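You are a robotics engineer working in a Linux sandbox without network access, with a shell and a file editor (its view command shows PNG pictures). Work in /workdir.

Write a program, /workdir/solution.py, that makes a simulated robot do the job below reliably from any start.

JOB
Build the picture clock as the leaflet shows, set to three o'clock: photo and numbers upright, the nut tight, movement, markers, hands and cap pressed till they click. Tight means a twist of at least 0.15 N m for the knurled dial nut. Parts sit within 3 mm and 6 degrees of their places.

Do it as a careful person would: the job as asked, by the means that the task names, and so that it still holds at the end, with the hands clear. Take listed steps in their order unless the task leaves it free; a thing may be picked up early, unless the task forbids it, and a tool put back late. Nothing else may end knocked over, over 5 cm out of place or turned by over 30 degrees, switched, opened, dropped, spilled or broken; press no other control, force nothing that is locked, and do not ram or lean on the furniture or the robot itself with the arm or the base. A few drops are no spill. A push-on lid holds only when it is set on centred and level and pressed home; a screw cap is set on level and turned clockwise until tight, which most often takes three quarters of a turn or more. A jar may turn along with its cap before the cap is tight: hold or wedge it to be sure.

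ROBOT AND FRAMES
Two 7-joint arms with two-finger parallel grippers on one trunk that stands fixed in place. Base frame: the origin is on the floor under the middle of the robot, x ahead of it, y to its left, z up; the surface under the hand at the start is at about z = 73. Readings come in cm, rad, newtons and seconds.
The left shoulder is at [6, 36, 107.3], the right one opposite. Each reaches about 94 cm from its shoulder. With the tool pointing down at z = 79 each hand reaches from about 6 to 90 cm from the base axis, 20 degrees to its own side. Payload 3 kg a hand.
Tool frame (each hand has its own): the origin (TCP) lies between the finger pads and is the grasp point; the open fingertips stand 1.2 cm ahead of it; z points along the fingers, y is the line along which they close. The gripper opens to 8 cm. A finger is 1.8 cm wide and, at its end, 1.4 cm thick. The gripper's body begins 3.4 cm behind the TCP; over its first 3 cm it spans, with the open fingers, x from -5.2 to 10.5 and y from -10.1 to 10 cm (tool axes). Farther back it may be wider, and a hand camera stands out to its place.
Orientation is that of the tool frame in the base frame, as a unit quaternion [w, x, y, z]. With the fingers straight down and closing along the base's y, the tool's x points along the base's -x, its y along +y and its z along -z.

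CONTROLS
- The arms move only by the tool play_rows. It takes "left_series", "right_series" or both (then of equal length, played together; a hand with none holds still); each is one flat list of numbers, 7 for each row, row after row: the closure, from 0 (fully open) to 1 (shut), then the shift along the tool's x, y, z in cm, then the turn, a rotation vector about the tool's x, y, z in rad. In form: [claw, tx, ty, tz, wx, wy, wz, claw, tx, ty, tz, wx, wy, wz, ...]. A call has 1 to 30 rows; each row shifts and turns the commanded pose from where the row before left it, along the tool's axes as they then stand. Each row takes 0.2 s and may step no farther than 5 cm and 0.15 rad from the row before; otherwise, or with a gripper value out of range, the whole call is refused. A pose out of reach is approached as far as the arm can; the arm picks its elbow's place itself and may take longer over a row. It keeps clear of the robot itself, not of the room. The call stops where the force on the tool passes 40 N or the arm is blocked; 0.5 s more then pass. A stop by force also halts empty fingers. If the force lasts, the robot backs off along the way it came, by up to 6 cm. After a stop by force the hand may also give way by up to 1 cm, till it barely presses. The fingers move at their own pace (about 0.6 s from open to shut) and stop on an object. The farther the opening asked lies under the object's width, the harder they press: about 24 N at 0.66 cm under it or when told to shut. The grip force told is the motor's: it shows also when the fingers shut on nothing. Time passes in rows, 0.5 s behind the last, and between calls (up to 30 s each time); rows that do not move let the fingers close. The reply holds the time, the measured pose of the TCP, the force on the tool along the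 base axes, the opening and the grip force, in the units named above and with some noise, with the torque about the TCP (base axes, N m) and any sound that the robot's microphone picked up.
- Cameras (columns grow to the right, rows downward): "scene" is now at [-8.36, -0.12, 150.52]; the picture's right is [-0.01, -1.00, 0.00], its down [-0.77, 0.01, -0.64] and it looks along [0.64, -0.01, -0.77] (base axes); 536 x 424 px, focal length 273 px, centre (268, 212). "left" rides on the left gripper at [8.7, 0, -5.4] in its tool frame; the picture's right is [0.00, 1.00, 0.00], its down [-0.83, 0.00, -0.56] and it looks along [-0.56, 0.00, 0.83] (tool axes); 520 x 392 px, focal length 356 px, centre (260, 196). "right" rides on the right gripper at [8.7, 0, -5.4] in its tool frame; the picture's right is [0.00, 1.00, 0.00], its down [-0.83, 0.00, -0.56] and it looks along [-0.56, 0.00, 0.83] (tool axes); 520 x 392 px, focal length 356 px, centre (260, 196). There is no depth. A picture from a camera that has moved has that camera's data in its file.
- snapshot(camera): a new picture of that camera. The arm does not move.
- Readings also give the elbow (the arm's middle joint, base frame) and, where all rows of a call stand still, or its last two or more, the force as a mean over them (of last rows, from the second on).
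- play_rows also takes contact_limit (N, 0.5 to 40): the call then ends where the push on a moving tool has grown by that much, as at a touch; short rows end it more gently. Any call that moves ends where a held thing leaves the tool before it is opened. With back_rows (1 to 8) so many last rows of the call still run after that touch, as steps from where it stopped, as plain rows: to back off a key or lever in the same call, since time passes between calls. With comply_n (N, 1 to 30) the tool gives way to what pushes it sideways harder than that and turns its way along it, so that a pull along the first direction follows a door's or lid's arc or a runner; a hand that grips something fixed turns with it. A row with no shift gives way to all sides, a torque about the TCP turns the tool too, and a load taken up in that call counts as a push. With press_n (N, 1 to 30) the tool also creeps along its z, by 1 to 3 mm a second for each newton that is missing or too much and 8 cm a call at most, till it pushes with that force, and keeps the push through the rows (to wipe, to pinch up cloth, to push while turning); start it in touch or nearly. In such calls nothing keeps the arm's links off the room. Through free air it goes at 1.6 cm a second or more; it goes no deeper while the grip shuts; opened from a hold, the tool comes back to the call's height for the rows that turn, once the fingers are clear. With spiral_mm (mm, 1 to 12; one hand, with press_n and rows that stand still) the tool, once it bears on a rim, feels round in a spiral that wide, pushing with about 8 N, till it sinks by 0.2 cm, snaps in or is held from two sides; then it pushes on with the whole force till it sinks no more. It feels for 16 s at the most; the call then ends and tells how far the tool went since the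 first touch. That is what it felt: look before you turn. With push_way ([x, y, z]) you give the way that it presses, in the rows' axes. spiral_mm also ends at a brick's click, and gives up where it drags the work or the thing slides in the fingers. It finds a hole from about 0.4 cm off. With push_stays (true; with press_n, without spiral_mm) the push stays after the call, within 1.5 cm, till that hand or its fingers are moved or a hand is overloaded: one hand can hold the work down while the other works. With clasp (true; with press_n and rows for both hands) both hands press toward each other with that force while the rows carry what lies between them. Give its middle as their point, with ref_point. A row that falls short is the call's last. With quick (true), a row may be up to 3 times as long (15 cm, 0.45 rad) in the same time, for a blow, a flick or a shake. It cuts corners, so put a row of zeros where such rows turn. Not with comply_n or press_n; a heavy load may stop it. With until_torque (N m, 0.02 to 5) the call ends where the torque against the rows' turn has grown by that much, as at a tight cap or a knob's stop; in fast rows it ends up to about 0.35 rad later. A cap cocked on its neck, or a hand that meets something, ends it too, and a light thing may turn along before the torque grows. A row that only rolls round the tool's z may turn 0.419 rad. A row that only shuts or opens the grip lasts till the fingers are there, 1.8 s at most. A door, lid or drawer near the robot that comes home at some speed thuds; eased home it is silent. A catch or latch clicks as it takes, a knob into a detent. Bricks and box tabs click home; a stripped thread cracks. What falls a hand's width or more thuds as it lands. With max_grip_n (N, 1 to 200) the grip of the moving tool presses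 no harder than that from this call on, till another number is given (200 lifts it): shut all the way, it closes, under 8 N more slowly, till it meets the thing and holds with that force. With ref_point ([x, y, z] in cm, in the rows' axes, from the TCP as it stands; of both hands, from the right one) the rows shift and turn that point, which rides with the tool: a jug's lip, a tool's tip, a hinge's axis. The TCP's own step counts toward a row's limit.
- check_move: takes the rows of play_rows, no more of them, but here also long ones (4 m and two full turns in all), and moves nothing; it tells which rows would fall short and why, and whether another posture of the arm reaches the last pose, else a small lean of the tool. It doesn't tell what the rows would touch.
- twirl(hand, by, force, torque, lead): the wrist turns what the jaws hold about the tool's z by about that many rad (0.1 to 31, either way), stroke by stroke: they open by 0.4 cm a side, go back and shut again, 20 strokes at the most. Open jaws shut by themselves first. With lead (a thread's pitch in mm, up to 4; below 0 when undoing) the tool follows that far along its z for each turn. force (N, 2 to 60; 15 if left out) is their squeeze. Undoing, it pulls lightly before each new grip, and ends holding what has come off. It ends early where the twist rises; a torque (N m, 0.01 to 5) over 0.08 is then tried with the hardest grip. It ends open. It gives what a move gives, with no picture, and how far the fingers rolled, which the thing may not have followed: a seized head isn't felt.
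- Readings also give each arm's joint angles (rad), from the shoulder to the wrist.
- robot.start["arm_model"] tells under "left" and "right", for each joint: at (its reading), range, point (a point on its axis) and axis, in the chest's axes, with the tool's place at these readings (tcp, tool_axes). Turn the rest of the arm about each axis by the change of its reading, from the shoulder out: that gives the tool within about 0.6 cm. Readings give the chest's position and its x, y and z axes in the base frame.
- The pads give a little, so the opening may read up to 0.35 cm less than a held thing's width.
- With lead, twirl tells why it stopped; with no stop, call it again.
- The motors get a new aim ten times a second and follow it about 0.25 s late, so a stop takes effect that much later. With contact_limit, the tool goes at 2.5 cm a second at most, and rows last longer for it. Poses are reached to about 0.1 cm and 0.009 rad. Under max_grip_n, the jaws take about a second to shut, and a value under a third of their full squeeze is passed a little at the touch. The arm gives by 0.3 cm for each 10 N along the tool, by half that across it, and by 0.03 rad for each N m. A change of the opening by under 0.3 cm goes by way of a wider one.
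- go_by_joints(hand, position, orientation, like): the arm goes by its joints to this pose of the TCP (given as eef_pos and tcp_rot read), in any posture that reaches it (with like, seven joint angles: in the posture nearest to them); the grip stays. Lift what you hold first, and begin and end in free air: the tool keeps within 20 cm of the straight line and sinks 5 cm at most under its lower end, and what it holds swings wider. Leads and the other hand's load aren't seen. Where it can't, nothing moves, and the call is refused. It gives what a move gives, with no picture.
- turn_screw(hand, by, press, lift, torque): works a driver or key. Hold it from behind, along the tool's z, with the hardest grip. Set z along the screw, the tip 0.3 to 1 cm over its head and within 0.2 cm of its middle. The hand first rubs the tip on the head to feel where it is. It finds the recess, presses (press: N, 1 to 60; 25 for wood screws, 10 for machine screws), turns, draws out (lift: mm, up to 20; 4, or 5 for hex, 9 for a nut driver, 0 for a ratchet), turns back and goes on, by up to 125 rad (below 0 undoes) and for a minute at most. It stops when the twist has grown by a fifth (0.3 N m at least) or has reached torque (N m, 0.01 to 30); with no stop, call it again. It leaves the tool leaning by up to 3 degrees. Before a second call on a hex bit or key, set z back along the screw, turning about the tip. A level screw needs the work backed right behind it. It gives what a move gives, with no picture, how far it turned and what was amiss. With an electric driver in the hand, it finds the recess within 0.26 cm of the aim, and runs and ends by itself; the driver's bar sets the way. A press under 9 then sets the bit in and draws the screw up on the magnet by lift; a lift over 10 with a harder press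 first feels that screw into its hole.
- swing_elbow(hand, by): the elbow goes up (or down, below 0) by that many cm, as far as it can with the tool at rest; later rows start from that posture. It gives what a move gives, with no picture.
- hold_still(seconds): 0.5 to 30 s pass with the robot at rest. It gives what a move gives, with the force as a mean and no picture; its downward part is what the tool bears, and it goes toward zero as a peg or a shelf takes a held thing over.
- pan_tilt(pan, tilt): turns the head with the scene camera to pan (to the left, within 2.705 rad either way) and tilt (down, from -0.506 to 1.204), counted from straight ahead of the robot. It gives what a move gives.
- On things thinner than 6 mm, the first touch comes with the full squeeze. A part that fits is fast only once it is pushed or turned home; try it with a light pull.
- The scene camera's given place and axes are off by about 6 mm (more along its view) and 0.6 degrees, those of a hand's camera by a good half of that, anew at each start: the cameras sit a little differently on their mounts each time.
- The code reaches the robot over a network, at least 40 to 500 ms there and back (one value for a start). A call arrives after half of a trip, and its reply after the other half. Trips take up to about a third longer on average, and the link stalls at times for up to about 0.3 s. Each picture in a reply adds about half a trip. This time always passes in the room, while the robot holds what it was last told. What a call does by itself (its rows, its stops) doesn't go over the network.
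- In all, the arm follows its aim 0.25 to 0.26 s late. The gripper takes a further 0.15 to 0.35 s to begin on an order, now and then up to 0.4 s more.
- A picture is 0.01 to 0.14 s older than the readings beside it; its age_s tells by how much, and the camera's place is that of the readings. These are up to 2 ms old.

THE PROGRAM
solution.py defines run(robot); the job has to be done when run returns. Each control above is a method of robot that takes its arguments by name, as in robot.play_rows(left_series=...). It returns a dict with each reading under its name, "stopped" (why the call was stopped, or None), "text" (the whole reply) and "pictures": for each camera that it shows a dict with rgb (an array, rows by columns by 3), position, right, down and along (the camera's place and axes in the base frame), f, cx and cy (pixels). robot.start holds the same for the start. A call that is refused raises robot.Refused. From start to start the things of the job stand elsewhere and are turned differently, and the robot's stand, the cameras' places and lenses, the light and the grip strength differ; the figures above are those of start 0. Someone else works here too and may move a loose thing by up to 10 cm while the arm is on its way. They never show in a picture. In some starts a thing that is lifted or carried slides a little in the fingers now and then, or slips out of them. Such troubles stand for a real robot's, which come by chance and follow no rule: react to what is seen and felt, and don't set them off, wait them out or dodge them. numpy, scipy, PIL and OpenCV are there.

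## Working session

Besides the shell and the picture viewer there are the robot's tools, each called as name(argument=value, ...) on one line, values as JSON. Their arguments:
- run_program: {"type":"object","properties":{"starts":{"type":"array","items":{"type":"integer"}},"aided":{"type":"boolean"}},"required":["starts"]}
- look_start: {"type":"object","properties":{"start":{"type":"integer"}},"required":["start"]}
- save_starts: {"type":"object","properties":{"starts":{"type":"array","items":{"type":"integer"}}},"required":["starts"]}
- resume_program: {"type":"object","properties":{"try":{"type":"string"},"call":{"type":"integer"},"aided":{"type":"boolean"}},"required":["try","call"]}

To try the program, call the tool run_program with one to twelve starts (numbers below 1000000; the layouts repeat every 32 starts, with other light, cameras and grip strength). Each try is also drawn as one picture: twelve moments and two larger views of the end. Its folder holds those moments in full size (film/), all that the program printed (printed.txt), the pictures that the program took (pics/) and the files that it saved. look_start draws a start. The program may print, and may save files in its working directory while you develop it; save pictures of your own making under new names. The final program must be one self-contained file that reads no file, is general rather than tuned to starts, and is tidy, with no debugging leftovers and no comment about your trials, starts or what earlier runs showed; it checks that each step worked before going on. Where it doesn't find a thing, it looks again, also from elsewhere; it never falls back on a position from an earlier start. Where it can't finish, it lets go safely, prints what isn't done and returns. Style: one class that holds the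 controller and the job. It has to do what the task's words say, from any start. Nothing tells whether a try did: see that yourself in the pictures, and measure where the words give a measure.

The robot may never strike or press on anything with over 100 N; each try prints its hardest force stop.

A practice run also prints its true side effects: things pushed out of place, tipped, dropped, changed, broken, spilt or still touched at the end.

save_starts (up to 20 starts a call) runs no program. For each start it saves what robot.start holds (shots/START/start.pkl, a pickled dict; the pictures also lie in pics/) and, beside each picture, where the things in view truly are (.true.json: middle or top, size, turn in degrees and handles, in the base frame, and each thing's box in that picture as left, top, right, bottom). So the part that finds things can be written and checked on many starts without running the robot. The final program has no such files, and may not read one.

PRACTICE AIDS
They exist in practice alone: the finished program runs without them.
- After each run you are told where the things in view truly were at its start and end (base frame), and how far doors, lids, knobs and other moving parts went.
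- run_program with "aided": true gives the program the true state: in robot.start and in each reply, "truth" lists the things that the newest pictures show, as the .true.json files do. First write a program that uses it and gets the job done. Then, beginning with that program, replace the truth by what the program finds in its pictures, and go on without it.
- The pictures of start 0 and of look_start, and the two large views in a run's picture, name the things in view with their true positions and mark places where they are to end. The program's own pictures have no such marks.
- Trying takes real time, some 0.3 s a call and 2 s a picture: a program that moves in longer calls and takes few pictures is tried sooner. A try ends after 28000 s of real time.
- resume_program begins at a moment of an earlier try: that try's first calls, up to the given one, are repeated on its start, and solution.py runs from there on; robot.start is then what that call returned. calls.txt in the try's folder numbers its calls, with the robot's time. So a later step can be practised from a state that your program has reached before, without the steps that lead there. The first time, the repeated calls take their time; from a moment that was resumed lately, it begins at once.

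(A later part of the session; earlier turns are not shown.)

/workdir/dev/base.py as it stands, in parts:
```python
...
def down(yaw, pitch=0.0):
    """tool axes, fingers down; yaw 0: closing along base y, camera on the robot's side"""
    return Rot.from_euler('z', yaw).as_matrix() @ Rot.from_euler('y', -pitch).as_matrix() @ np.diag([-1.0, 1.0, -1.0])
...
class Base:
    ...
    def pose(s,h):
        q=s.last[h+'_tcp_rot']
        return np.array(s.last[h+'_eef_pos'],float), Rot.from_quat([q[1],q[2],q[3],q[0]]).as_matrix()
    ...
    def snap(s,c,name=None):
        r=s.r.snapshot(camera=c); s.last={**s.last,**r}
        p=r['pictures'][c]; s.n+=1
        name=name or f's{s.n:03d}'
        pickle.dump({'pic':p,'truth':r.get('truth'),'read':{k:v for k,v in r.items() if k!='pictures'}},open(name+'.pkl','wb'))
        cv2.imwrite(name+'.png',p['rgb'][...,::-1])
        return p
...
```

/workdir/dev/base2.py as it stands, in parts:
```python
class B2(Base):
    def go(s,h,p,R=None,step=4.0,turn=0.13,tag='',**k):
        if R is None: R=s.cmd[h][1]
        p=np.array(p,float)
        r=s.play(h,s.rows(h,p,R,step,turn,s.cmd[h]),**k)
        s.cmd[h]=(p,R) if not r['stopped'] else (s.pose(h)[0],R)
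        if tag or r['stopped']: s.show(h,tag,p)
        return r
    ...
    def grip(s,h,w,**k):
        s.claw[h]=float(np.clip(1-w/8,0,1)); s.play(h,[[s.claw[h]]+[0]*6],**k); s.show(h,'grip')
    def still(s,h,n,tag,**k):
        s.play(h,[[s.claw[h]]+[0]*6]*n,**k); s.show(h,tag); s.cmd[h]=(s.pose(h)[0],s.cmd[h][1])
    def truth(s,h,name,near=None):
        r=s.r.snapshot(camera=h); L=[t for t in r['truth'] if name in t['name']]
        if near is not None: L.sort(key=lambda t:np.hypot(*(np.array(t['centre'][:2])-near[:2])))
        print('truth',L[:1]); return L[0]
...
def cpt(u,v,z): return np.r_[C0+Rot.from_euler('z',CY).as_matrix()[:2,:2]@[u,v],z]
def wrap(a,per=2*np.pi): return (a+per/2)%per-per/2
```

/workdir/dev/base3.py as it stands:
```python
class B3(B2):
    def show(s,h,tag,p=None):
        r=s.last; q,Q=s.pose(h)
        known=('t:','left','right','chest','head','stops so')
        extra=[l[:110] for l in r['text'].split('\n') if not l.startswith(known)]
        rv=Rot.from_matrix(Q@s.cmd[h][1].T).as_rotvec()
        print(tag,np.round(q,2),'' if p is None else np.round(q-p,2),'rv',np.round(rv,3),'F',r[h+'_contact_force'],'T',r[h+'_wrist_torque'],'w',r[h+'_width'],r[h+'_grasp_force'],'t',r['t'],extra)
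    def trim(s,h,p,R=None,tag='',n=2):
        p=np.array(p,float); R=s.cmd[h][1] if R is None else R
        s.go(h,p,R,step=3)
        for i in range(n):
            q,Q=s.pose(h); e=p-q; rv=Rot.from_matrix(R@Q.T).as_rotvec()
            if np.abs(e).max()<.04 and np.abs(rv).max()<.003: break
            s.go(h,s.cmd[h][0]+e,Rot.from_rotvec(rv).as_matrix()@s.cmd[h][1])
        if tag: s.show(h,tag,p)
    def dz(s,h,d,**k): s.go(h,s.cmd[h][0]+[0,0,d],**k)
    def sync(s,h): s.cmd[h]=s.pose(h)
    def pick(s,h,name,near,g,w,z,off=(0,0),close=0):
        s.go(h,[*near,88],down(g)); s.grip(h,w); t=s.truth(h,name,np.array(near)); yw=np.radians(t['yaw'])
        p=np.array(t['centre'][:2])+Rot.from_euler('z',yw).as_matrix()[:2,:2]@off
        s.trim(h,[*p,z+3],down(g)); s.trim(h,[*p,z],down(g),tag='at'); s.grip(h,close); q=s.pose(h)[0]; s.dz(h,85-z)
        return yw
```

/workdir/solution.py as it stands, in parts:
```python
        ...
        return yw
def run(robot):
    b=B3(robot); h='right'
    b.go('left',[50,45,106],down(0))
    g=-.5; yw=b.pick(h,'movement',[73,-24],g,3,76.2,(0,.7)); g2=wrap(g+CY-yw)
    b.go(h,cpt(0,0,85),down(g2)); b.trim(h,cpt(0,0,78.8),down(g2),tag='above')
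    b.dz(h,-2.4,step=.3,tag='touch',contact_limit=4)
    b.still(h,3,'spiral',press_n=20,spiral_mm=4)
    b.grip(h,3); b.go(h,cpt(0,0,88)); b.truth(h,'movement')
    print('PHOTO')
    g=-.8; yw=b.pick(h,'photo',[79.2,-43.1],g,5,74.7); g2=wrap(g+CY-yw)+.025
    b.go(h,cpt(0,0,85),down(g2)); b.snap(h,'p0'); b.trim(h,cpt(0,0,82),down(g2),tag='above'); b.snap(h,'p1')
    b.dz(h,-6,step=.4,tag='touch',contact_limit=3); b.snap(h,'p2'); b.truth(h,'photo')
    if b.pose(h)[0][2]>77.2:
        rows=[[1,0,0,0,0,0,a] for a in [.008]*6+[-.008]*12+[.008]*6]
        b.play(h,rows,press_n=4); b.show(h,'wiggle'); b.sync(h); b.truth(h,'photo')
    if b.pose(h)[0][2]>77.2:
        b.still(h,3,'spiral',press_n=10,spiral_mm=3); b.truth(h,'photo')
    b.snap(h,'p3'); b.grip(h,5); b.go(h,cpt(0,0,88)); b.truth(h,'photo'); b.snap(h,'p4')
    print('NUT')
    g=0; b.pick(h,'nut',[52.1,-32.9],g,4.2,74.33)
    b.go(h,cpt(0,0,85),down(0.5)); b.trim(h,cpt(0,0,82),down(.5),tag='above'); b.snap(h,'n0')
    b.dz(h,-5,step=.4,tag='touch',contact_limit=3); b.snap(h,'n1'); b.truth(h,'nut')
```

View /workdir/runs/010_start0/film.png

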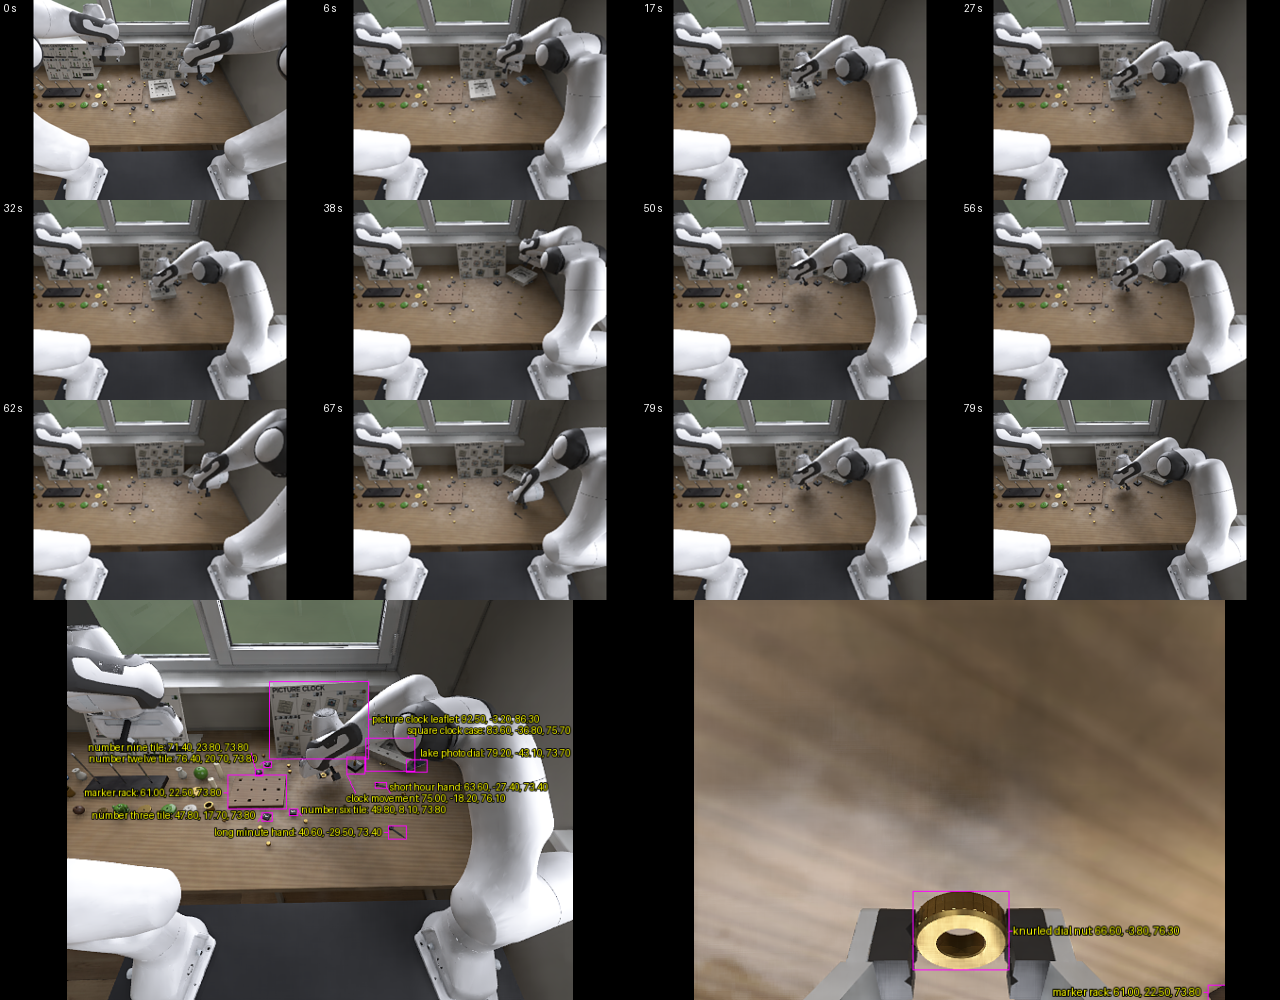

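```bash
cd /workdir; python3 - <<'E'
s=open('dev/base3.py').read()
i=s.index('    def pick')
s=s[:i]+'''    def pick(s,h,name,near,g,w,z,off=(0,0),close=0):
        s.go(h,[*near,88],down(g)); s.grip(h,w); p=np.array(near,float); zz=88
        for i in range(6):
            t=s.truth(h,name,p); yw=np.radians(t['yaw'])
            q=np.array(t['centre'][:2])+Rot.from_euler('z',yw).as_matrix()[:2,:2]@off
            if np.hypot(*(q-p))<.3 and zz<z+6: break
            if np.hypot(*(q-p))>2: s.go(h,[*p,88],down(g)); s.go(h,[*q,88],down(g)); zz=88
            else: zz=z+5; s.trim(h,[*q,zz],down(g))
            p=q
        s.trim(h,[*p,z],down(g),tag='at'); s.grip(h,close); assert s.last[h+'_width']>.5; s.dz(h,85-z)
        return yw
'''
open('dev/base3.py','w').write(s)
t=open('solution.py').read(); t=t[t.index('def run(robot)'):]
open('dev/t1.py','w').write(t)
E
cat dev/base.py dev/base2.py dev/base3.py dev/t1.py > solution.py
```

```text
(no output)
```

run_program(starts=[0], aided=true)

```text
start 0: the program ran to its end; ended at 84 s after 72 calls; force stops 1, the hardest at 40 N; side effects: pc nut is still touched; picture: runs/011_start0/film.png
truly, at the start (base frame, cm): square clock case middle [65.3, -3.7, 74.8], turned 97.0 degrees; lake photo dial middle [79.2, -43.1, 73.7], turned 27.0 degrees; clock movement middle [73.4, -24.0, 76.1], turned 45.0 degrees; knurled dial nut middle [52.1, -32.9, 73.4], turned 45.0 degrees; number twelve tile middle [76.4, 20.7, 73.8], turned 66.0 degrees; number three tile middle [47.8, 17.7, 73.8], turned 157.0 degrees; number six tile middle [49.8, 8.1, 73.8], turned -4.0 degrees; number nine tile middle [71.4, 23.8, 73.8], turned -58.0 degrees; round hour stud middle [75.3, 11.2, 73.8], turned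 -85.0 degrees; round hour stud middle [80.1, 33.6, 73.8], turned -132.0 degrees; round hour stud middle [82.3, 23.0, 73.8], turned -112.0 degrees; round hour stud middle [71.6, 10.5, 73.8], turned 77.0 degrees; short hour hand middle [63.6, -27.4, 73.4], turned -112.0 degrees; long minute hand middle [40.6, -29.5, 73.4], turned 135.0 degrees; domed center cap middle [58.4, -35.9, 73.6], turned 178.0 degrees; short candle middle [61.0, 39.5, 77.4], turned -90.0 degrees
truly, at the end (base frame, cm): square clock case middle [65.2, -3.8, 74.8], turned 97.0 degrees; lake photo dial middle [66.5, -3.6, 76.0], turned 97.0 degrees; clock movement middle [67.2, -3.5, 76.7], turned 97.0 degrees; knurled dial nut middle [66.5, -3.6, 77.7], turned 73.0 degrees; number twelve tile middle [76.4, 20.7, 73.8], turned 66.0 degrees; number three tile middle [47.8, 17.7, 73.8], turned 157.0 degrees; number six tile middle [49.8, 8.1, 73.8], turned -4.0 degrees; number nine tile middle [71.4, 23.8, 73.8], turned -58.0 degrees; round hour stud middle [75.3, 11.2, 73.8], turned -85.0 degrees; round hour stud middle [80.1, 33.6, 73.8], turned -132.0 degrees; round hour stud middle [82.3, 23.0, 73.8], turned -112.0 degrees; round hour stud middle [71.6, 10.5, 73.8], turned 77.0 degrees; short hour hand middle [63.6, -27.4, 73.4], turned -112.0 degrees; long minute hand middle [40.6, -29.5, 73.4], turned 135.0 degrees; picture clock leaflet middle [89.8, -6.3, 86.3], turned -90.0 degrees; marker rack middle [61.0, 22.5, 73.8], turned -90.0 degrees
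ial', 'centre': [66.7, -3.5, 78.2], 'size': [11.2, 11.2, 1.4], 'yaw': 99.0, 'tilt': 0, 'foot_top_z': [77.5, 79.0]}]
wiggle [66.63 -3.56 79.18]  rv [ 0.004 -0.001  0.002] F [-2.6, -1.0, 2.5] T [-0.02, 0.08, -0.01] w 3.27 24.4 t 55.2 []
truth [{'name': 'lake photo dial', 'centre': [66.6, -3.6, 78.2], 'size': [11.2, 11.2, 1.4], 'yaw': 99.0, 'tilt': 0, 'foot_top_z': [77.4, 78.9]}]
spiral [66.5  -3.67 77.04]  rv [ 0.005 -0.023 -0.029] F [1.2, 0.5, 1.8] T [0.03, 0.02, -0.08] w 3.27 24.3 t 59.3 ['the right tool went since the first touch: [-0.13, -0.11, -2.16]', 'stopped in row 3 (right hand): it sank and bears again, or is held from two sides; the commanded pose is now t']
truth [{'name': 'lake photo dial', 'centre': [66.5, -3.7, 76.0], 'size': [11.2, 11.2, 1.4], 'yaw': 98.0, 'tilt': 1, 'foot_top_z': [75.2, 76.8]}]
grip [66.5  -3.68 77.05]  rv [ 0.008 -0.025 -0.029] F [-0.3, -0.6, -0.2] T [0.01, 0.0, -0.01] w 4.96 0.1 t 60.7 []
truth [{'name': 'lake photo dial', 'centre': [66.5, -3.6, 76.0], 'size': [11.2, 11.2, 1.4], 'yaw': 97.0, 'tilt': 0, 'foot_top_z': [75.3, 76.7]}]
NUT
grip [ 51.07 -32.5   87.4 ]  rv [ 0.008 -0.022 -0.03 ] F [0.3, -0.5, 0.3] T [-0.04, 0.0, 0.03] w 4.17 0.0 t 65.6 []
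truth [{'name': 'knurled dial nut', 'centre': [52.1, -32.9, 73.4], 'size': [2.6, 2.6, 0.8], 'yaw': 45.0, 'tilt': 0, 'foot_top_z': [73.0, 73.8]}]
truth [{'name': 'knurled dial nut', 'centre': [52.1, -32.9, 73.4], 'size': [2.6, 2.6, 0.8], 'yaw': 45.0, 'tilt': 0, 'foot_top_z': [73.0, 73.8]}]
 [ 51.27 -32.44  74.28] [-0.83  0.46 -0.05] rv [ 0.006 -0.012 -0.03 ] F [0.4, -0.4, -0.2] T [0.0, 0.01, -0.02] w 4.16 0.4 t 69.8 ['stopped in row 2 (right hand): the force on the tool passed its limit at 40 N (the readings are from after the']
at [ 52.17 -32.82  74.37] [0.07 0.08 0.04] rv [ 0.01  -0.014 -0.03 ] F [-0.3, -0.5, -0.1] T [0.01, 0.0, 0.0] w 4.17 0.0 t 71.3 []
grip [ 52.13 -32.81  74.36]  rv [ 0.01  -0.012 -0.03 ] F [-0.2, 0.1, 0.7] T [0.02, 0.0, 0.0] w 2.49 24.9 t 73.0 []
above [66.59 -3.66 82.08] [-0.05 -0.08  0.08] rv [ 0.006 -0.009 -0.033] F [0.3, 0.2, 0.5] T [-0.02, 0.01, 0.0] w 2.49 23.6 t 80.3 []
touch [66.53 -3.6  78.61] [ 0.73 -0.52  1.96] rv [ 0.007 -0.017 -0.033] F [0.5, -0.1, 0.2] T [0.0, 0.02, 0.0] w 2.5 23.5 t 83.3 ['stopped in row 11 (right hand): the force on the tool changed by as much as was asked; the commanded pose now ']
truth [{'name': 'knurled dial nut', 'centre': [66.5, -3.6, 77.7], 'size': [2.6, 2.6, 0.8], 'yaw': 73.0, 'tilt': 0, 'foot_top_z': [77.3, 78.1]}]
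```

```bash
cd /workdir; head -24 runs/011_start0/printed.txt | cut -c1-290; cd runs/011_start0; python3 -c "
import cv2,numpy as np
ims=[cv2.imread(n+'.png') for n in 'p0 p1 p2 p3 p4 n1'.split()]
cv2.imwrite('/workdir/v/a.png',np.vstack([np.hstack(ims[:3]),np.hstack(ims[3:])]))"; tail -5 calls.txt
```

```text
grip [ 72.77 -24.02  87.95]  rv [0.002 0.001 0.001] F [0.1, -0.2, -0.4] T [0.01, -0.04, -0.01] w 2.94 0.1 t 5.5 []
truth [{'name': 'clock movement', 'centre': [73.4, -24.0, 76.1], 'size': [5.0, 5.8, 6.3], 'yaw': 45.0, 'tilt': 0, 'foot_top_z': [73.0, 79.3]}]
truth [{'name': 'clock movement', 'centre': [73.4, -24.0, 76.1], 'size': [5.0, 5.8, 6.3], 'yaw': 45.0, 'tilt': 0, 'foot_top_z': [73.0, 79.3]}]
at [ 72.98 -23.43  76.24] [0.07 0.08 0.04] rv [0.    0.002 0.002] F [-0.8, 0.2, -0.2] T [0.01, -0.01, -0.04] w 2.94 0.0 t 13.3 []
grip [ 72.99 -23.44  76.25]  rv [0.    0.002 0.002] F [-0.4, 0.7, 1.0] T [0.01, 0.0, 0.03] w 1.13 24.0 t 14.5 []
above [66.66 -3.67 78.86] [ 0.02 -0.09  0.06] rv [ 0.004 -0.001  0.003] F [0.2, 0.4, 0.6] T [0.01, -0.02, 0.02] w 1.13 24.1 t 22.9 []
touch [66.62 -3.63 78.32] [-0.02  0.05  1.83] rv [ 0.004 -0.001  0.003] F [1.4, 0.7, -0.2] T [-0.02, -0.01, 0.0] w 1.13 24.5 t 24.4 ['stopped in row 5 (right hand): the force on the tool changed by as much as was asked; the commanded pose now l']
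spiral [66.62 -3.63 76.75]  rv [ 0.003 -0.005 -0.001] F [-0.3, 0.4, -0.8] T [0.02, 0.0, 0.0] w 1.13 24.1 t 27.4 ['the right tool went since the first touch: [-0.05, -0.11, -1.44]', 'heard: snap', 'stopped in row 3 (right hand): it sank and bears again, or is held from two sides; the comman
grip [66.62 -3.63 76.75]  rv [ 0.003 -0.005 -0.001] F [-0.5, -0.2, 0.2] T [0.06, -0.01, 0.0] w 3.05 0.1 t 28.5 []
truth [{'name': 'clock movement', 'centre': [67.2, -3.6, 76.7], 'size': [5.0, 5.8, 6.3], 'yaw': 97.0, 'tilt': 0, 'foot_top_z': [73.5, 79.8]}]
PHOTO
grip [ 79.24 -43.01  88.07]  rv [ 0.004 -0.002  0.005] F [-0.6, -1.2, -0.5] T [0.01, 0.01, 0.04] w 5.03 0.1 t 33.7 []
truth [{'name': 'lake photo dial', 'centre': [79.2, -43.1, 73.7], 'size': [11.2, 11.2, 1.4], 'yaw': 27.0, 'tilt': 0, 'foot_top_z': [73.0, 74.4]}]
truth [{'name': 'lake photo dial', 'centre': [79.2, -43.1, 73.7], 'size': [11.2, 11.2, 1.4], 'yaw': 27.0, 'tilt': 0, 'foot_top_z': [73.0, 74.4]}]
at [ 79.21 -43.12  74.71] [ 0.01 -0.02  0.01] rv [ 0.005 -0.004  0.003] F [2.2, -0.3, 3.5] T [-0.07, 0.07, 0.06] w 5.02 0.1 t 39.1 []
grip [ 79.12 -43.1   74.71]  rv [ 0.005 -0.004  0.003] F [-1.3, 0.3, 5.6] T [-0.15, 0.34, -0.19] w 3.27 24.1 t 40.8 []
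above [66.62 -3.55 81.9 ] [-0.02  0.03 -0.1 ] rv [ 0.002 -0.001  0.002] F [1.2, -0.2, -0.3] T [-0.03, 0.0, -0.01] w 3.27 23.6 t 47.3 []
touch [66.68 -3.48 79.25] [-0.03  0.03  3.31] rv [ 0.002 -0.001  0.002] F [-0.5, -0.8, -0.6] T [-0.05, 0.02, -0.02] w 3.27 24.0 t 49.6 ['stopped in row 8 (right hand): the force on the tool changed by as much as was asked; the commanded pose now l']
truth [{'name': 'lake photo dial', 'centre': [66.7, -3.5, 78.2], 'size': [11.2, 11.2, 1.4], 'yaw': 99.0, 'tilt': 0, 'foot_top_z': [77.5, 79.0]}]
wiggle [66.63 -3.56 79.18]  rv [ 0.004 -0.001  0.002] F [-2.6, -1.0, 2.5] T [-0.02, 0.08, -0.01] w 3.27 24.4 t 55.2 []
truth [{'name': 'lake photo dial', 'centre': [66.6, -3.6, 78.2], 'size': [11.2, 11.2, 1.4], 'yaw': 99.0, 'tilt': 0, 'foot_top_z': [77.4, 78.9]}]
spiral [66.5  -3.67 77.04]  rv [ 0.005 -0.023 -0.029] F [1.2, 0.5, 1.8] T [0.03, 0.02, -0.08] w 3.27 24.3 t 59.3 ['the right tool went since the first touch: [-0.13, -0.11, -2.16]', 'stopped in row 3 (right hand): it sank and bears again, or is held from two sides; the commanded pose is no
truth [{'name': 'lake photo dial', 'centre': [66.5, -3.7, 76.0], 'size': [11.2, 11.2, 1.4], 'yaw': 98.0, 'tilt': 1, 'foot_top_z': [75.2, 76.8]}]
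grip [66.5  -3.68 77.05]  rv [ 0.008 -0.025 -0.029] F [-0.3, -0.6, -0.2] T [0.01, 0.0, -0.01] w 4.96 0.1 t 60.7 []
68 80.3 s play_rows
69 80.4 s snapshot
70 83.3 s play_rows
71 83.3 s snapshot
72 83.4 s snapshot
```

View /workdir/v/a.png

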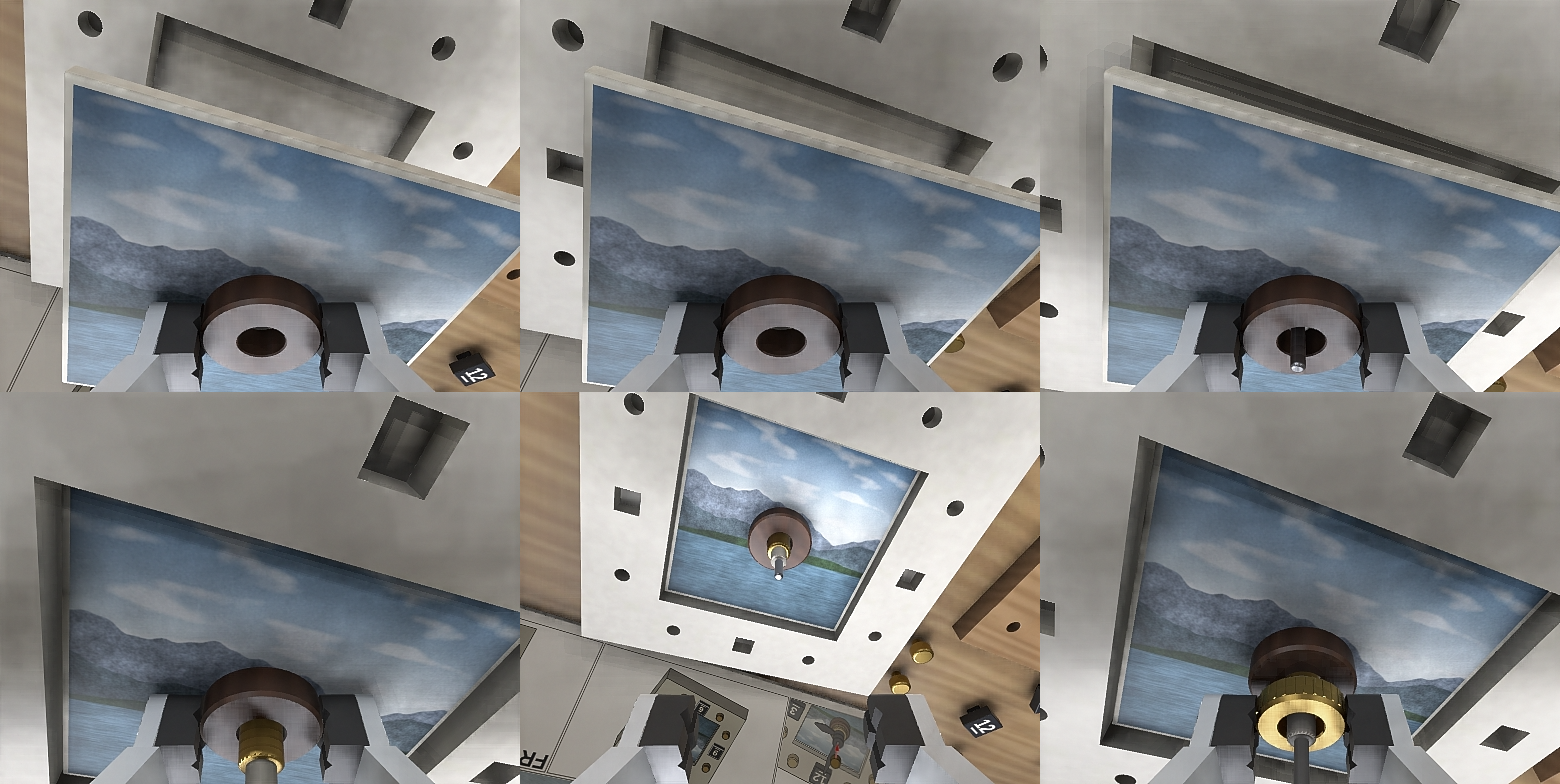

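```bash
cd /workdir; python3 - <<'E'
s=open('dev/base2.py').read()
s=s.replace("s.show(h,tag); s.cmd[h]=(s.pose(h)[0],s.cmd[h][1])","s.show(h,tag); s.cmd[h]=s.pose(h)")
open('dev/base2.py','w').write(s)
E
cat dev/base.py dev/base2.py dev/base3.py > solution.py; cat >> solution.py <<'E'
def run(robot):
    b=B3(robot); h='right'; b.claw[h]=1.0
    b.still(h,3,'spiral',press_n=8,spiral_mm=2); b.truth(h,'nut')
    for i in range(6):
        b.last=robot.twirl(hand=h,by=3.14,force=15,torque=0.25,lead=2); b.show(h,'twirl'); print([l for l in b.last['text'].split('\n') if not l.startswith(('t:','left','right_','chest','head','stops so'))])
        b.truth(h,'nut'); b.snap(h,f'n{i}')
        if b.last['stopped']: break
    b.truth(h,'photo');b.truth(h,'case')
E
```

```text
(no output)
```

resume_program(try="runs/011_start0", call=70, aided=true)

```text
start 0: the program ran to its end; ended at 208 s after 22 calls; force stops 1, the hardest at 40 N; side effects: none; picture: runs/012_start0/film.png
truly, at the start (base frame, cm): square clock case middle [65.3, -3.7, 74.8], turned 97.0 degrees; lake photo dial middle [79.2, -43.1, 73.7], turned 27.0 degrees; clock movement middle [73.4, -24.0, 76.1], turned 45.0 degrees; knurled dial nut middle [52.1, -32.9, 73.4], turned 45.0 degrees; number twelve tile middle [76.4, 20.7, 73.8], turned 66.0 degrees; number three tile middle [47.8, 17.7, 73.8], turned 157.0 degrees; number six tile middle [49.8, 8.1, 73.8], turned -4.0 degrees; number nine tile middle [71.4, 23.8, 73.8], turned -58.0 degrees; round hour stud middle [75.3, 11.2, 73.8], turned -85.0 degrees; round hour stud middle [80.1, 33.6, 73.8], turned -132.0 degrees; round hour stud middle [82.3, 23.0, 73.8], turned -112.0 degrees; round hour stud middle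 [71.6, 10.5, 73.8], turned 77.0 degrees; short hour hand middle [63.6, -27.4, 73.4], turned -112.0 degrees; long minute hand middle [40.6, -29.5, 73.4], turned 135.0 degrees; domed center cap middle [58.4, -35.9, 73.6], turned 178.0 degrees; short candle middle [61.0, 39.5, 77.4], turned -90.0 degrees
truly, at the end (base frame, cm): square clock case middle [65.0, -3.6, 74.8], turned 97.0 degrees; lake photo dial middle [66.3, -3.5, 76.0], turned 97.0 degrees; clock movement middle [67.0, -3.4, 76.7], turned 96.0 degrees; knurled dial nut middle [66.3, -3.5, 77.4], turned 83.0 degrees; number twelve tile middle [76.4, 20.7, 73.8], turned 66.0 degrees; number three tile middle [47.8, 17.7, 73.8], turned 157.0 degrees; number six tile middle [49.8, 8.1, 73.8], turned -4.0 degrees; number nine tile middle [71.4, 23.8, 73.8], turned -58.0 degrees; round hour stud middle [75.3, 11.2, 73.8], turned -85.0 degrees; round hour stud middle [80.1, 33.6, 73.8], turned -132.0 degrees; round hour stud middle [82.3, 23.0, 73.8], turned -112.0 degrees; round hour stud middle [71.6, 10.5, 73.8], turned 77.0 degrees; short hour hand middle [63.6, -27.4, 73.4], turned -112.0 degrees; long minute hand middle [40.6, -29.5, 73.4], turned 135.0 degrees; picture clock leaflet middle [89.8, -6.3, 86.3], turned -90.0 degrees; marker rack middle [61.0, 22.5, 73.8], turned -90.0 degrees
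 tool went since the first touch: [-0.21, -0.24, -0.34]']
truth [{'name': 'knurled dial nut', 'centre': [66.4, -3.5, 77.7], 'size': [2.6, 2.6, 0.8], 'yaw': 72.0, 'tilt': 0, 'foot_top_z': [77.3, 78.1]}]
twirl [66.4  -3.41 78.55]  rv [0.003 0.011 0.022] F [-0.6, 0.8, 0.0] T [0.02, 0.04, 0.0] w 3.92 0.1 t 115.0 ['fingers rolled: 3.142', 'strokes: 3']
['fingers rolled: 3.142', 'strokes: 3']
truth [{'name': 'knurled dial nut', 'centre': [66.3, -3.5, 77.6], 'size': [2.6, 2.6, 0.8], 'yaw': -107.0, 'tilt': 0, 'foot_top_z': [77.2, 78.0]}]
twirl [66.33 -3.46 78.58]  rv [0.002 0.011 0.015] F [0.9, 0.2, -0.4] T [0.0, 0.03, 0.01] w 4.02 0.1 t 133.4 ['fingers rolled: 3.142', 'strokes: 3']
['fingers rolled: 3.142', 'strokes: 3']
truth [{'name': 'knurled dial nut', 'centre': [66.3, -3.5, 77.6], 'size': [2.6, 2.6, 0.8], 'yaw': 74.0, 'tilt': 0, 'foot_top_z': [77.2, 78.0]}]
twirl [66.31 -3.48 78.53]  rv [0.007 0.006 0.015] F [0.4, 0.5, -0.4] T [-0.02, -0.04, 0.0] w 4.02 0.1 t 152.2 ['fingers rolled: 3.142', 'strokes: 3']
['fingers rolled: 3.142', 'strokes: 3']
truth [{'name': 'knurled dial nut', 'centre': [66.3, -3.5, 77.5], 'size': [2.6, 2.6, 0.8], 'yaw': -105.0, 'tilt': 0, 'foot_top_z': [77.1, 77.9]}]
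twirl [66.29 -3.5  78.47]  rv [0.003 0.015 0.017] F [-0.6, -0.7, -0.4] T [0.02, -0.01, 0.03] w 3.91 0.1 t 170.6 ['fingers rolled: 3.142', 'strokes: 3']
['fingers rolled: 3.142', 'strokes: 3']
truth [{'name': 'knurled dial nut', 'centre': [66.3, -3.5, 77.5], 'size': [2.6, 2.6, 0.8], 'yaw': 77.0, 'tilt': 0, 'foot_top_z': [77.1, 77.9]}]
twirl [66.25 -3.52 78.45]  rv [0.002 0.015 0.008] F [0.2, 1.0, -0.5] T [0.02, 0.01, 0.03] w 3.9 0.1 t 188.7 ['fingers rolled: 3.142', 'strokes: 3']
['fingers rolled: 3.142', 'strokes: 3']
truth [{'name': 'knurled dial nut', 'centre': [66.3, -3.5, 77.4], 'size': [2.6, 2.6, 0.8], 'yaw': -101.0, 'tilt': 0, 'foot_top_z': [77.0, 77.8]}]
twirl [66.26 -3.5  78.38]  rv [0.008 0.018 0.004] F [-0.7, -0.1, 0.4] T [0.03, 0.0, -0.04] w 3.97 0.1 t 207.1 ['fingers rolled: 3.142', 'strokes: 3']
['fingers rolled: 3.142', 'strokes: 3']
truth [{'name': 'knurled dial nut', 'centre': [66.3, -3.5, 77.4], 'size': [2.6, 2.6, 0.8], 'yaw': 83.0, 'tilt': 0, 'foot_top_z': [77.0, 77.8]}]
truth [{'name': 'lake photo dial', 'centre': [66.3, -3.5, 76.0], 'size': [11.2, 11.2, 1.4], 'yaw': 97.0, 'tilt': 0, 'foot_top_z': [75.3, 76.7]}]
truth [{'name': 'square clock case', 'centre': [65.0, -3.6, 74.8], 'size': [20.0, 22.6, 3.6], 'yaw': 97.0, 'tilt': 0, 'foot_top_z': [73.0, 76.6]}]
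```

```bash
cd /workdir; head -3 runs/012_start0/printed.txt; tail -3 runs/012_start0/calls.txt; cat dev/base.py dev/base2.py dev/base3.py > solution.py; cat >> solution.py <<'E'
def run(robot):
    b=B3(robot); h='right'; b.claw[h]=1.0
    for i in range(4):
        b.last=robot.twirl(hand=h,by=15,force=15,torque=0.25,lead=1); b.show(h,'twirl'); L=[l for l in b.last['text'].split('\n') if not l.startswith(('t:','left','right_','chest','head','stops so'))]; print(L,b.last['stopped'],list(b.last))
        b.truth(h,'nut'); b.truth(h,'case'); b.snap(h,f'n{i}')
        if len(L)>2: break
    b.truth(h,'photo')
E
```

```text
spiral [66.11 -3.68 78.63]  rv [-0.004 -0.009 -0.015] F [2.5, -5.8, 9.3] T [-0.07, -0.08, -0.03] w 2.5 23.9 t 97.6 ['the right tool went since the first touch: [-0.21, -0.24, -0.34]']
truth [{'name': 'knurled dial nut', 'centre': [66.4, -3.5, 77.7], 'size': [2.6, 2.6, 0.8], 'yaw': 72.0, 'tilt': 0, 'foot_top_z': [77.3, 78.1]}]
twirl [66.4  -3.41 78.55]  rv [0.003 0.011 0.022] F [-0.6, 0.8, 0.0] T [0.02, 0.04, 0.0] w 3.92 0.1 t 115.0 ['fingers rolled: 3.142', 'strokes: 3']
90 207.3 s snapshot
91 207.4 s snapshot
92 207.5 s snapshot
```

resume_program(try="runs/012_start0", call=90, aided=true)

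```text
start 0: the program ran to its end; ended at 336 s after 9 calls; force stops 0; side effects: none; picture: runs/013_start0/film.png
truly, at the start (base frame, cm): square clock case middle [65.3, -3.7, 74.8], turned 97.0 degrees; lake photo dial middle [79.2, -43.1, 73.7], turned 27.0 degrees; clock movement middle [73.4, -24.0, 76.1], turned 45.0 degrees; knurled dial nut middle [52.1, -32.9, 73.4], turned 45.0 degrees; number twelve tile middle [76.4, 20.7, 73.8], turned 66.0 degrees; number three tile middle [47.8, 17.7, 73.8], turned 157.0 degrees; number six tile middle [49.8, 8.1, 73.8], turned -4.0 degrees; number nine tile middle [71.4, 23.8, 73.8], turned -58.0 degrees; round hour stud middle [75.3, 11.2, 73.8], turned -85.0 degrees; round hour stud middle [80.1, 33.6, 73.8], turned -132.0 degrees; round hour stud middle [82.3, 23.0, 73.8], turned -112.0 degrees; round hour stud middle [71.6, 10.5, 73.8], turned 77.0 degrees; short hour hand middle [63.6, -27.4, 73.4], turned -112.0 degrees; long minute hand middle [40.6, -29.5, 73.4], turned 135.0 degrees; domed center cap middle [58.4, -35.9, 73.6], turned 178.0 degrees; short candle middle [61.0, 39.5, 77.4], turned -90.0 degrees
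truly, at the end (base frame, cm): square clock case middle [65.2, -3.7, 74.8], turned 96.0 degrees; lake photo dial middle [66.5, -3.6, 76.0], turned 96.0 degrees; clock movement middle [67.2, -3.5, 76.7], turned 96.0 degrees; knurled dial nut middle [66.5, -3.6, 77.1], turned 60.0 degrees; number twelve tile middle [76.4, 20.7, 73.8], turned 66.0 degrees; number three tile middle [47.8, 17.7, 73.8], turned 157.0 degrees; number six tile middle [49.8, 8.1, 73.8], turned -4.0 degrees; number nine tile middle [71.4, 23.8, 73.8], turned -58.0 degrees; round hour stud middle [75.3, 11.2, 73.8], turned -85.0 degrees; round hour stud middle [80.1, 33.6, 73.8], turned -132.0 degrees; round hour stud middle [82.3, 23.0, 73.8], turned -112.0 degrees; round hour stud middle [71.6, 10.5, 73.8], turned 77.0 degrees; round hour stud middle [46.7, 33.2, 73.8], turned 121.0 degrees; short hour hand middle [63.6, -27.4, 73.4], turned -112.0 degrees; long minute hand middle [40.6, -29.5, 73.4], turned 135.0 degrees; picture clock leaflet middle [89.8, -6.3, 86.3], turned -90.0 degrees
twirl [66.45 -3.55 78.22]  rv [ 0.017 -0.006  0.694] F [-0.3, 0.3, -0.2] T [-0.01, 0.0, 0.02] w 3.89 0.0 t 268.5 ['fingers rolled: 14.992', 'strokes: 7']
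['fingers rolled: 14.992', 'strokes: 7'] None ['stopped', 'text', 't', 'left_eef_pos', 'left_tcp_rot', 'left_contact_force', 'left_mean force', 'left_wrist_torque', 'left_width', 'left_grasp_force', 'left_joint angles', 'left_elbow', 'right_eef_pos', 'right_tcp_rot', 'right_contact_force', 'right_mean force', 'right_wrist_torque', 'right_width', 'right_grasp_force', 'right_joint angles', 'right_elbow', 'chest position', 'chest axes', 'head pan, tilt', 'stops so far', 'fingers rolled', 'strokes', 'truth', 'pictures']
truth [{'name': 'knurled dial nut', 'centre': [66.4, -3.5, 77.1], 'size': [2.6, 2.6, 0.8], 'yaw': -52.0, 'tilt': 0, 'foot_top_z': [76.7, 77.5]}]
truth [{'name': 'square clock case', 'centre': [65.2, -3.7, 74.8], 'size': [20.0, 22.6, 3.6], 'yaw': 97.0, 'tilt': 0, 'foot_top_z': [73.0, 76.6]}]
twirl [66.46 -3.57 78.24]  rv [-0.009  0.033 -0.99 ] F [0.4, -0.2, 0.5] T [0.02, -0.03, 0.03] w 3.89 0.0 t 335.8 ['fingers rolled: 13.544', 'strokes: 7', 'stopped: the twist at the wrist rose to the torque asked for']
['fingers rolled: 13.544', 'strokes: 7', 'stopped: the twist at the wrist rose to the torque asked for'] the twist at the wrist rose to the torque asked for ['stopped', 'text', 't', 'left_eef_pos', 'left_tcp_rot', 'left_contact_force', 'left_mean force', 'left_wrist_torque', 'left_width', 'left_grasp_force', 'left_joint angles', 'left_elbow', 'right_eef_pos', 'right_tcp_rot', 'right_contact_force', 'right_mean force', 'right_wrist_torque', 'right_width', 'right_grasp_force', 'right_joint angles', 'right_elbow', 'chest position', 'chest axes', 'head pan, tilt', 'stops so far', 'fingers rolled', 'strokes', 'truth', 'pictures']
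truth [{'name': 'knurled dial nut', 'centre': [66.5, -3.6, 77.1], 'size': [2.6, 2.6, 0.8], 'yaw': 60.0, 'tilt': 0, 'foot_top_z': [76.7, 77.5]}]
truth [{'name': 'square clock case', 'centre': [65.2, -3.7, 74.8], 'size': [20.0, 22.6, 3.6], 'yaw': 96.0, 'tilt': 0, 'foot_top_z': [73.0, 76.6]}]
truth [{'name': 'lake photo dial', 'centre': [66.5, -3.6, 76.0], 'size': [11.2, 11.2, 1.4], 'yaw': 96.0, 'tilt': 0, 'foot_top_z': [75.3, 76.7]}]
```

View /workdir/runs/013_start0/film.png

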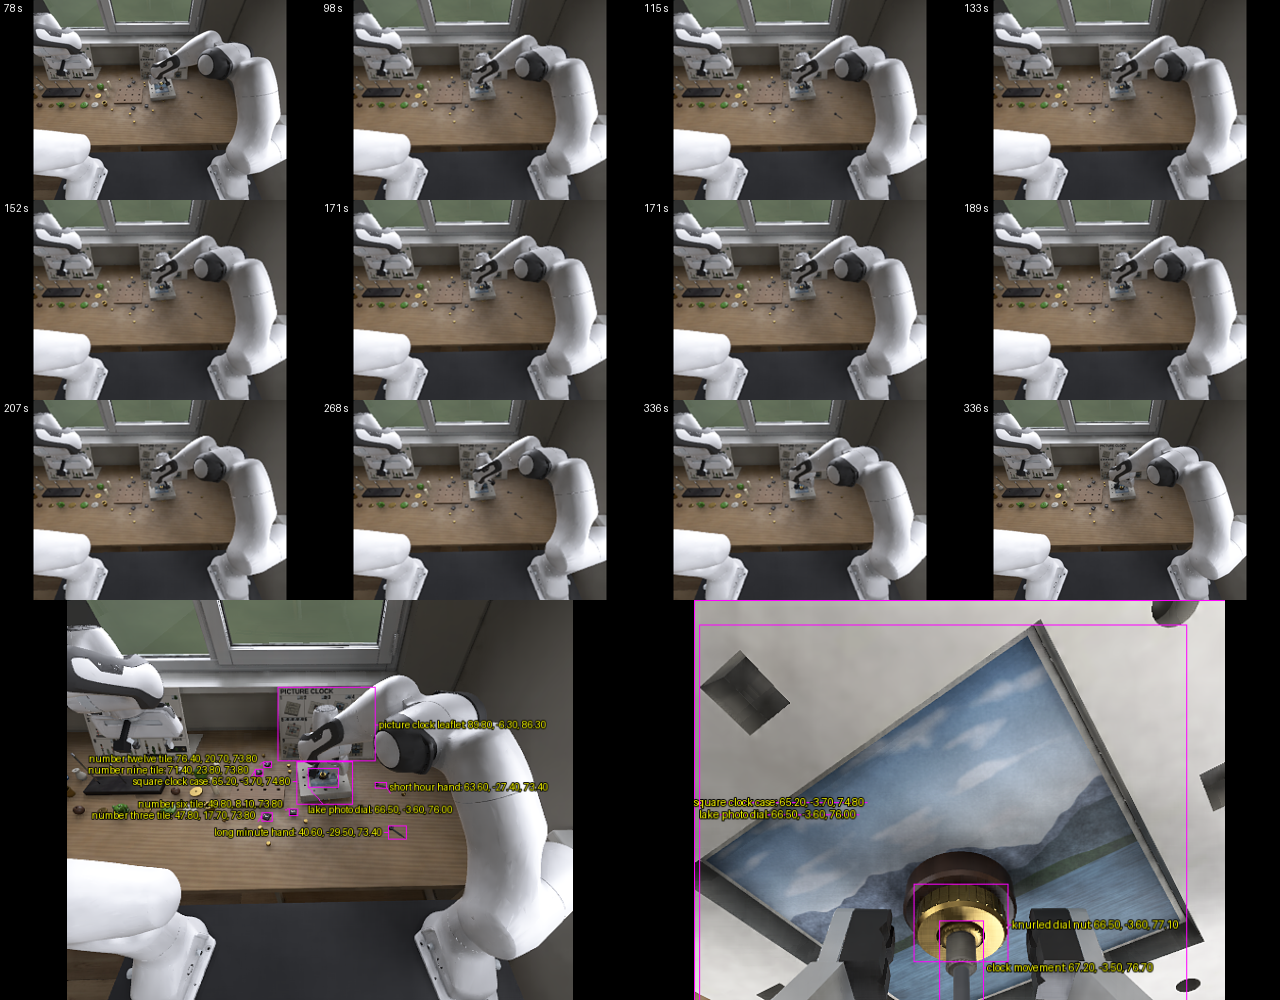

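```bash
cd /workdir; tail -4 runs/013_start0/calls.txt; ls runs/013_start0/film
```

```text
96 335.9 s snapshot
97 336.0 s snapshot
98 336.1 s snapshot
99 336.2 s snapshot
00_78s.png
01_98s.png
02_115s.png
03_133s.png
04_152s.png
05_171s.png
06_171s.png
07_189s.png
08_207s.png
09_268s.png
10_336s.png
11_336s.png
```

```bash
cd /workdir; cat dev/base.py dev/base2.py dev/base3.py > solution.py; cat >> solution.py <<'E'
C0=np.array([66.5,-3.6]); CY=np.radians(96.4)
def run(robot):
    b=B3(robot); h='right'; b.claw[h]=.5
    b.dz(h,8); b.go(h,[55,-35,95],down(0))
    def put(h,u,v,z,g2,w,name,n=15):
        b.go(h,cpt(u,v,85),down(g2)); b.trim(h,cpt(u,v,z+2.6),down(g2),tag='above'); b.snap(h,name+'0')
        b.dz(h,-3,step=.3,tag='touch',contact_limit=3)
        b.still(h,3,'spiral',press_n=n,spiral_mm=3); b.snap(h,name+'1')
    def off(h,w,name):
        b.grip(h,w); b.dz(h,8); b.truth(h,name,b.pose(h)[0]); b.snap(h,name+'2')
    h='left'
    g=np.radians(-4); yw=b.pick(h,'six',[49.8,8.1],g,4,75.05); g2=wrap(g+CY-yw)
    put(h,0,-7.8,77.85,g2,4,'six'); off(h,4,'six')
    b.pick(h,'stud',[75.3,11.2],0,2.8,75.05)
    put(h,7.8,4.5,77.85,0,2.8,'stud')
    for lim in (2,4,8):
        z=b.pose(h)[0][2]; b.dz(h,.5,step=.05,tag='pull',contact_limit=lim)
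        if not b.last['stopped']: break
        b.go(h,[*b.cmd[h][0][:2],z],tag='back')
    b.still(h,3,'spiral',press_n=15,spiral_mm=3); off(h,2.8,'stud')
    b.go(h,[50,45,100],down(0))
    h='right'
    g=np.radians(-112+180); yw=b.pick(h,'hour hand',[63.6,-27.4],g,3.2,74.33,(-1.65,0)); g2=wrap(g+CY-yw)
    put(h,0,0,78.9,g2,3.2,'hour'); off(h,3.2,'hour hand')
    g=np.radians(135-90); yw=b.pick(h,'minute',[40.6,-29.5],g,3.2,74.33,(0,-2.65)); g2=wrap(g+CY-yw)
    put(h,0,0,79.7,g2,3.2,'minute'); off(h,3.2,'minute')
    b.pick(h,'cap',[58.4,-35.9],0,3,74.33)
    put(h,0,0,80.4,0,3,'cap'); off(h,3,'cap')
E
```

```text
(no output)
```

resume_program(try="runs/013_start0", call=99, aided=true)

```text
start 0: the program crashed; ended at 442 s after 91 calls; force stops 2, the hardest at 42 N; side effects: none; picture: runs/014_start0/film.png
truly, at the start (base frame, cm): square clock case middle [65.3, -3.7, 74.8], turned 97.0 degrees; lake photo dial middle [79.2, -43.1, 73.7], turned 27.0 degrees; clock movement middle [73.4, -24.0, 76.1], turned 45.0 degrees; knurled dial nut middle [52.1, -32.9, 73.4], turned 45.0 degrees; number twelve tile middle [76.4, 20.7, 73.8], turned 66.0 degrees; number three tile middle [47.8, 17.7, 73.8], turned 157.0 degrees; number six tile middle [49.8, 8.1, 73.8], turned -4.0 degrees; number nine tile middle [71.4, 23.8, 73.8], turned -58.0 degrees; round hour stud middle [75.3, 11.2, 73.8], turned -85.0 degrees; round hour stud middle [80.1, 33.6, 73.8], turned -132.0 degrees; round hour stud middle [82.3, 23.0, 73.8], turned -112.0 degrees; round hour stud middle [71.6, 10.5, 73.8], turned 77.0 degrees; short hour hand middle [63.6, -27.4, 73.4], turned -112.0 degrees; long minute hand middle [40.6, -29.5, 73.4], turned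 135.0 degrees; domed center cap middle [58.4, -35.9, 73.6], turned 178.0 degrees; short candle middle [61.0, 39.5, 77.4], turned -90.0 degrees
truly, at the end (base frame, cm): square clock case middle [64.9, -3.6, 74.8], turned 97.0 degrees; lake photo dial middle [66.3, -3.5, 76.0], turned 97.0 degrees; clock movement middle [66.9, -3.3, 76.7], turned 97.0 degrees; knurled dial nut middle [66.2, -3.4, 77.1], turned 60.0 degrees; number twelve tile middle [76.4, 20.7, 73.8], turned 66.0 degrees; number three tile middle [47.8, 17.7, 73.8], turned 157.0 degrees; number six tile middle [74.0, -2.5, 76.7], turned 95.0 degrees; number nine tile middle [71.4, 23.8, 73.8], turned -58.0 degrees; round hour stud middle [60.9, 3.8, 76.7], turned -83.0 degrees; round hour stud middle [82.3, 23.0, 73.8], turned -112.0 degrees; round hour stud middle [71.6, 10.5, 73.8], turned 77.0 degrees; short hour hand middle [66.3, -1.8, 78.1], turned 88.0 degrees; long minute hand middle [38.0, -22.6, 73.4], turned 129.0 degrees; short candle middle [61.0, 39.5, 77.4], turned -90.0 degrees; candle cup middle [52.0, 39.5, 74.7], turned -90.0 degrees; round foot middle [52.0, 47.5, 73.9], turned -90.0 degrees
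  0.001  0.01 ] F [-0.1, -0.3, 0.7] T [0.03, 0.0, -0.01] w 1.72 23.6 t 423.3 ['stopped in row 4 (right hand): the force on the tool changed by as much as was asked; the commanded pose now l']
spiral [66.48 -3.53 79.82]  rv [0.004 0.007 0.002] F [-0.2, 1.1, 0.3] T [0.01, 0.03, 0.03] w 1.72 24.1 t 425.9 ['the right tool went since the first touch: [-0.04, 0.03, -1.19]', 'stopped in row 3 (right hand): it sank and bears again, or is held from two sides; the commanded pose is now t']
grip [66.49 -3.53 79.74]  rv [0. 0. 0.] F [0.1, -0.3, 0.5] T [0.01, 0.02, 0.03] w 3.21 0.0 t 427.1 []
truth [{'name': 'short hour hand', 'centre': [66.3, -1.8, 78.1], 'size': [5.1, 1.8, 0.8], 'yaw': 88.0, 'tilt': 0, 'foot_top_z': [77.7, 78.5]}]
grip [ 40.59 -29.39  87.93]  rv [ 0.005 -0.002 -0.001] F [0.4, 0.6, 0.4] T [-0.01, 0.0, -0.04] w 3.21 0.0 t 433.6 []
truth [{'name': 'long minute hand', 'centre': [40.6, -29.5, 73.4], 'size': [1.8, 7.1, 0.8], 'yaw': 135.0, 'tilt': 0, 'foot_top_z': [73.0, 73.8]}]
truth [{'name': 'long minute hand', 'centre': [40.6, -29.5, 73.4], 'size': [1.8, 7.1, 0.8], 'yaw': 135.0, 'tilt': 0, 'foot_top_z': [73.0, 73.8]}]
truth [{'name': 'long minute hand', 'centre': [40.6, -29.5, 73.4], 'size': [1.8, 7.1, 0.8], 'yaw': 135.0, 'tilt': 0, 'foot_top_z': [73.0, 73.8]}]
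 [ 42.53 -27.51  74.94] [0.06 0.12 0.61] rv [-0.002  0.004  0.   ] F [-0.2, -0.5, -0.4] T [0.01, 0.0, -0.01] w 3.21 0.1 t 439.4 ['stopped in row 2 (right hand): the force on the tool passed its limit at 42 N (the readings are from after the']
at [ 42.46 -27.61  74.34] [-0.01  0.02  0.01] rv [-0.004  0.     0.001] F [-0.2, -1.3, -0.4] T [-0.01, 0.03, 0.03] w 3.21 0.0 t 441.0 []
grip [ 42.46 -27.61  74.34]  rv [-0.004  0.     0.001] F [-0.9, -0.4, -1.1] T [-0.02, 0.02, 0.02] w 0.02 18.7 t 442.3 []
Traceback (most recent call last):
  File "solution.py", line 126, in run
    g=np.radians(135-90); yw=b.pick(h,'minute',[40.6,-29.5],g,3.2,74.33,(0,-2.65)); g2=wrap(g+CY-yw)
                             ~~~~~~^^^^^^^^^^^^^^^^^^^^^^^^^^^^^^^^^^^^^^^^^^^^^^^
  File "solution.py", line 100, in pick
    s.trim(h,[*p,z],down(g),tag='at'); s.grip(h,close); assert s.last[h+'_width']>.5; s.dz(h,85-z)
                                                               ^^^^^^^^^^^^^^^^^^^^^
AssertionError
```

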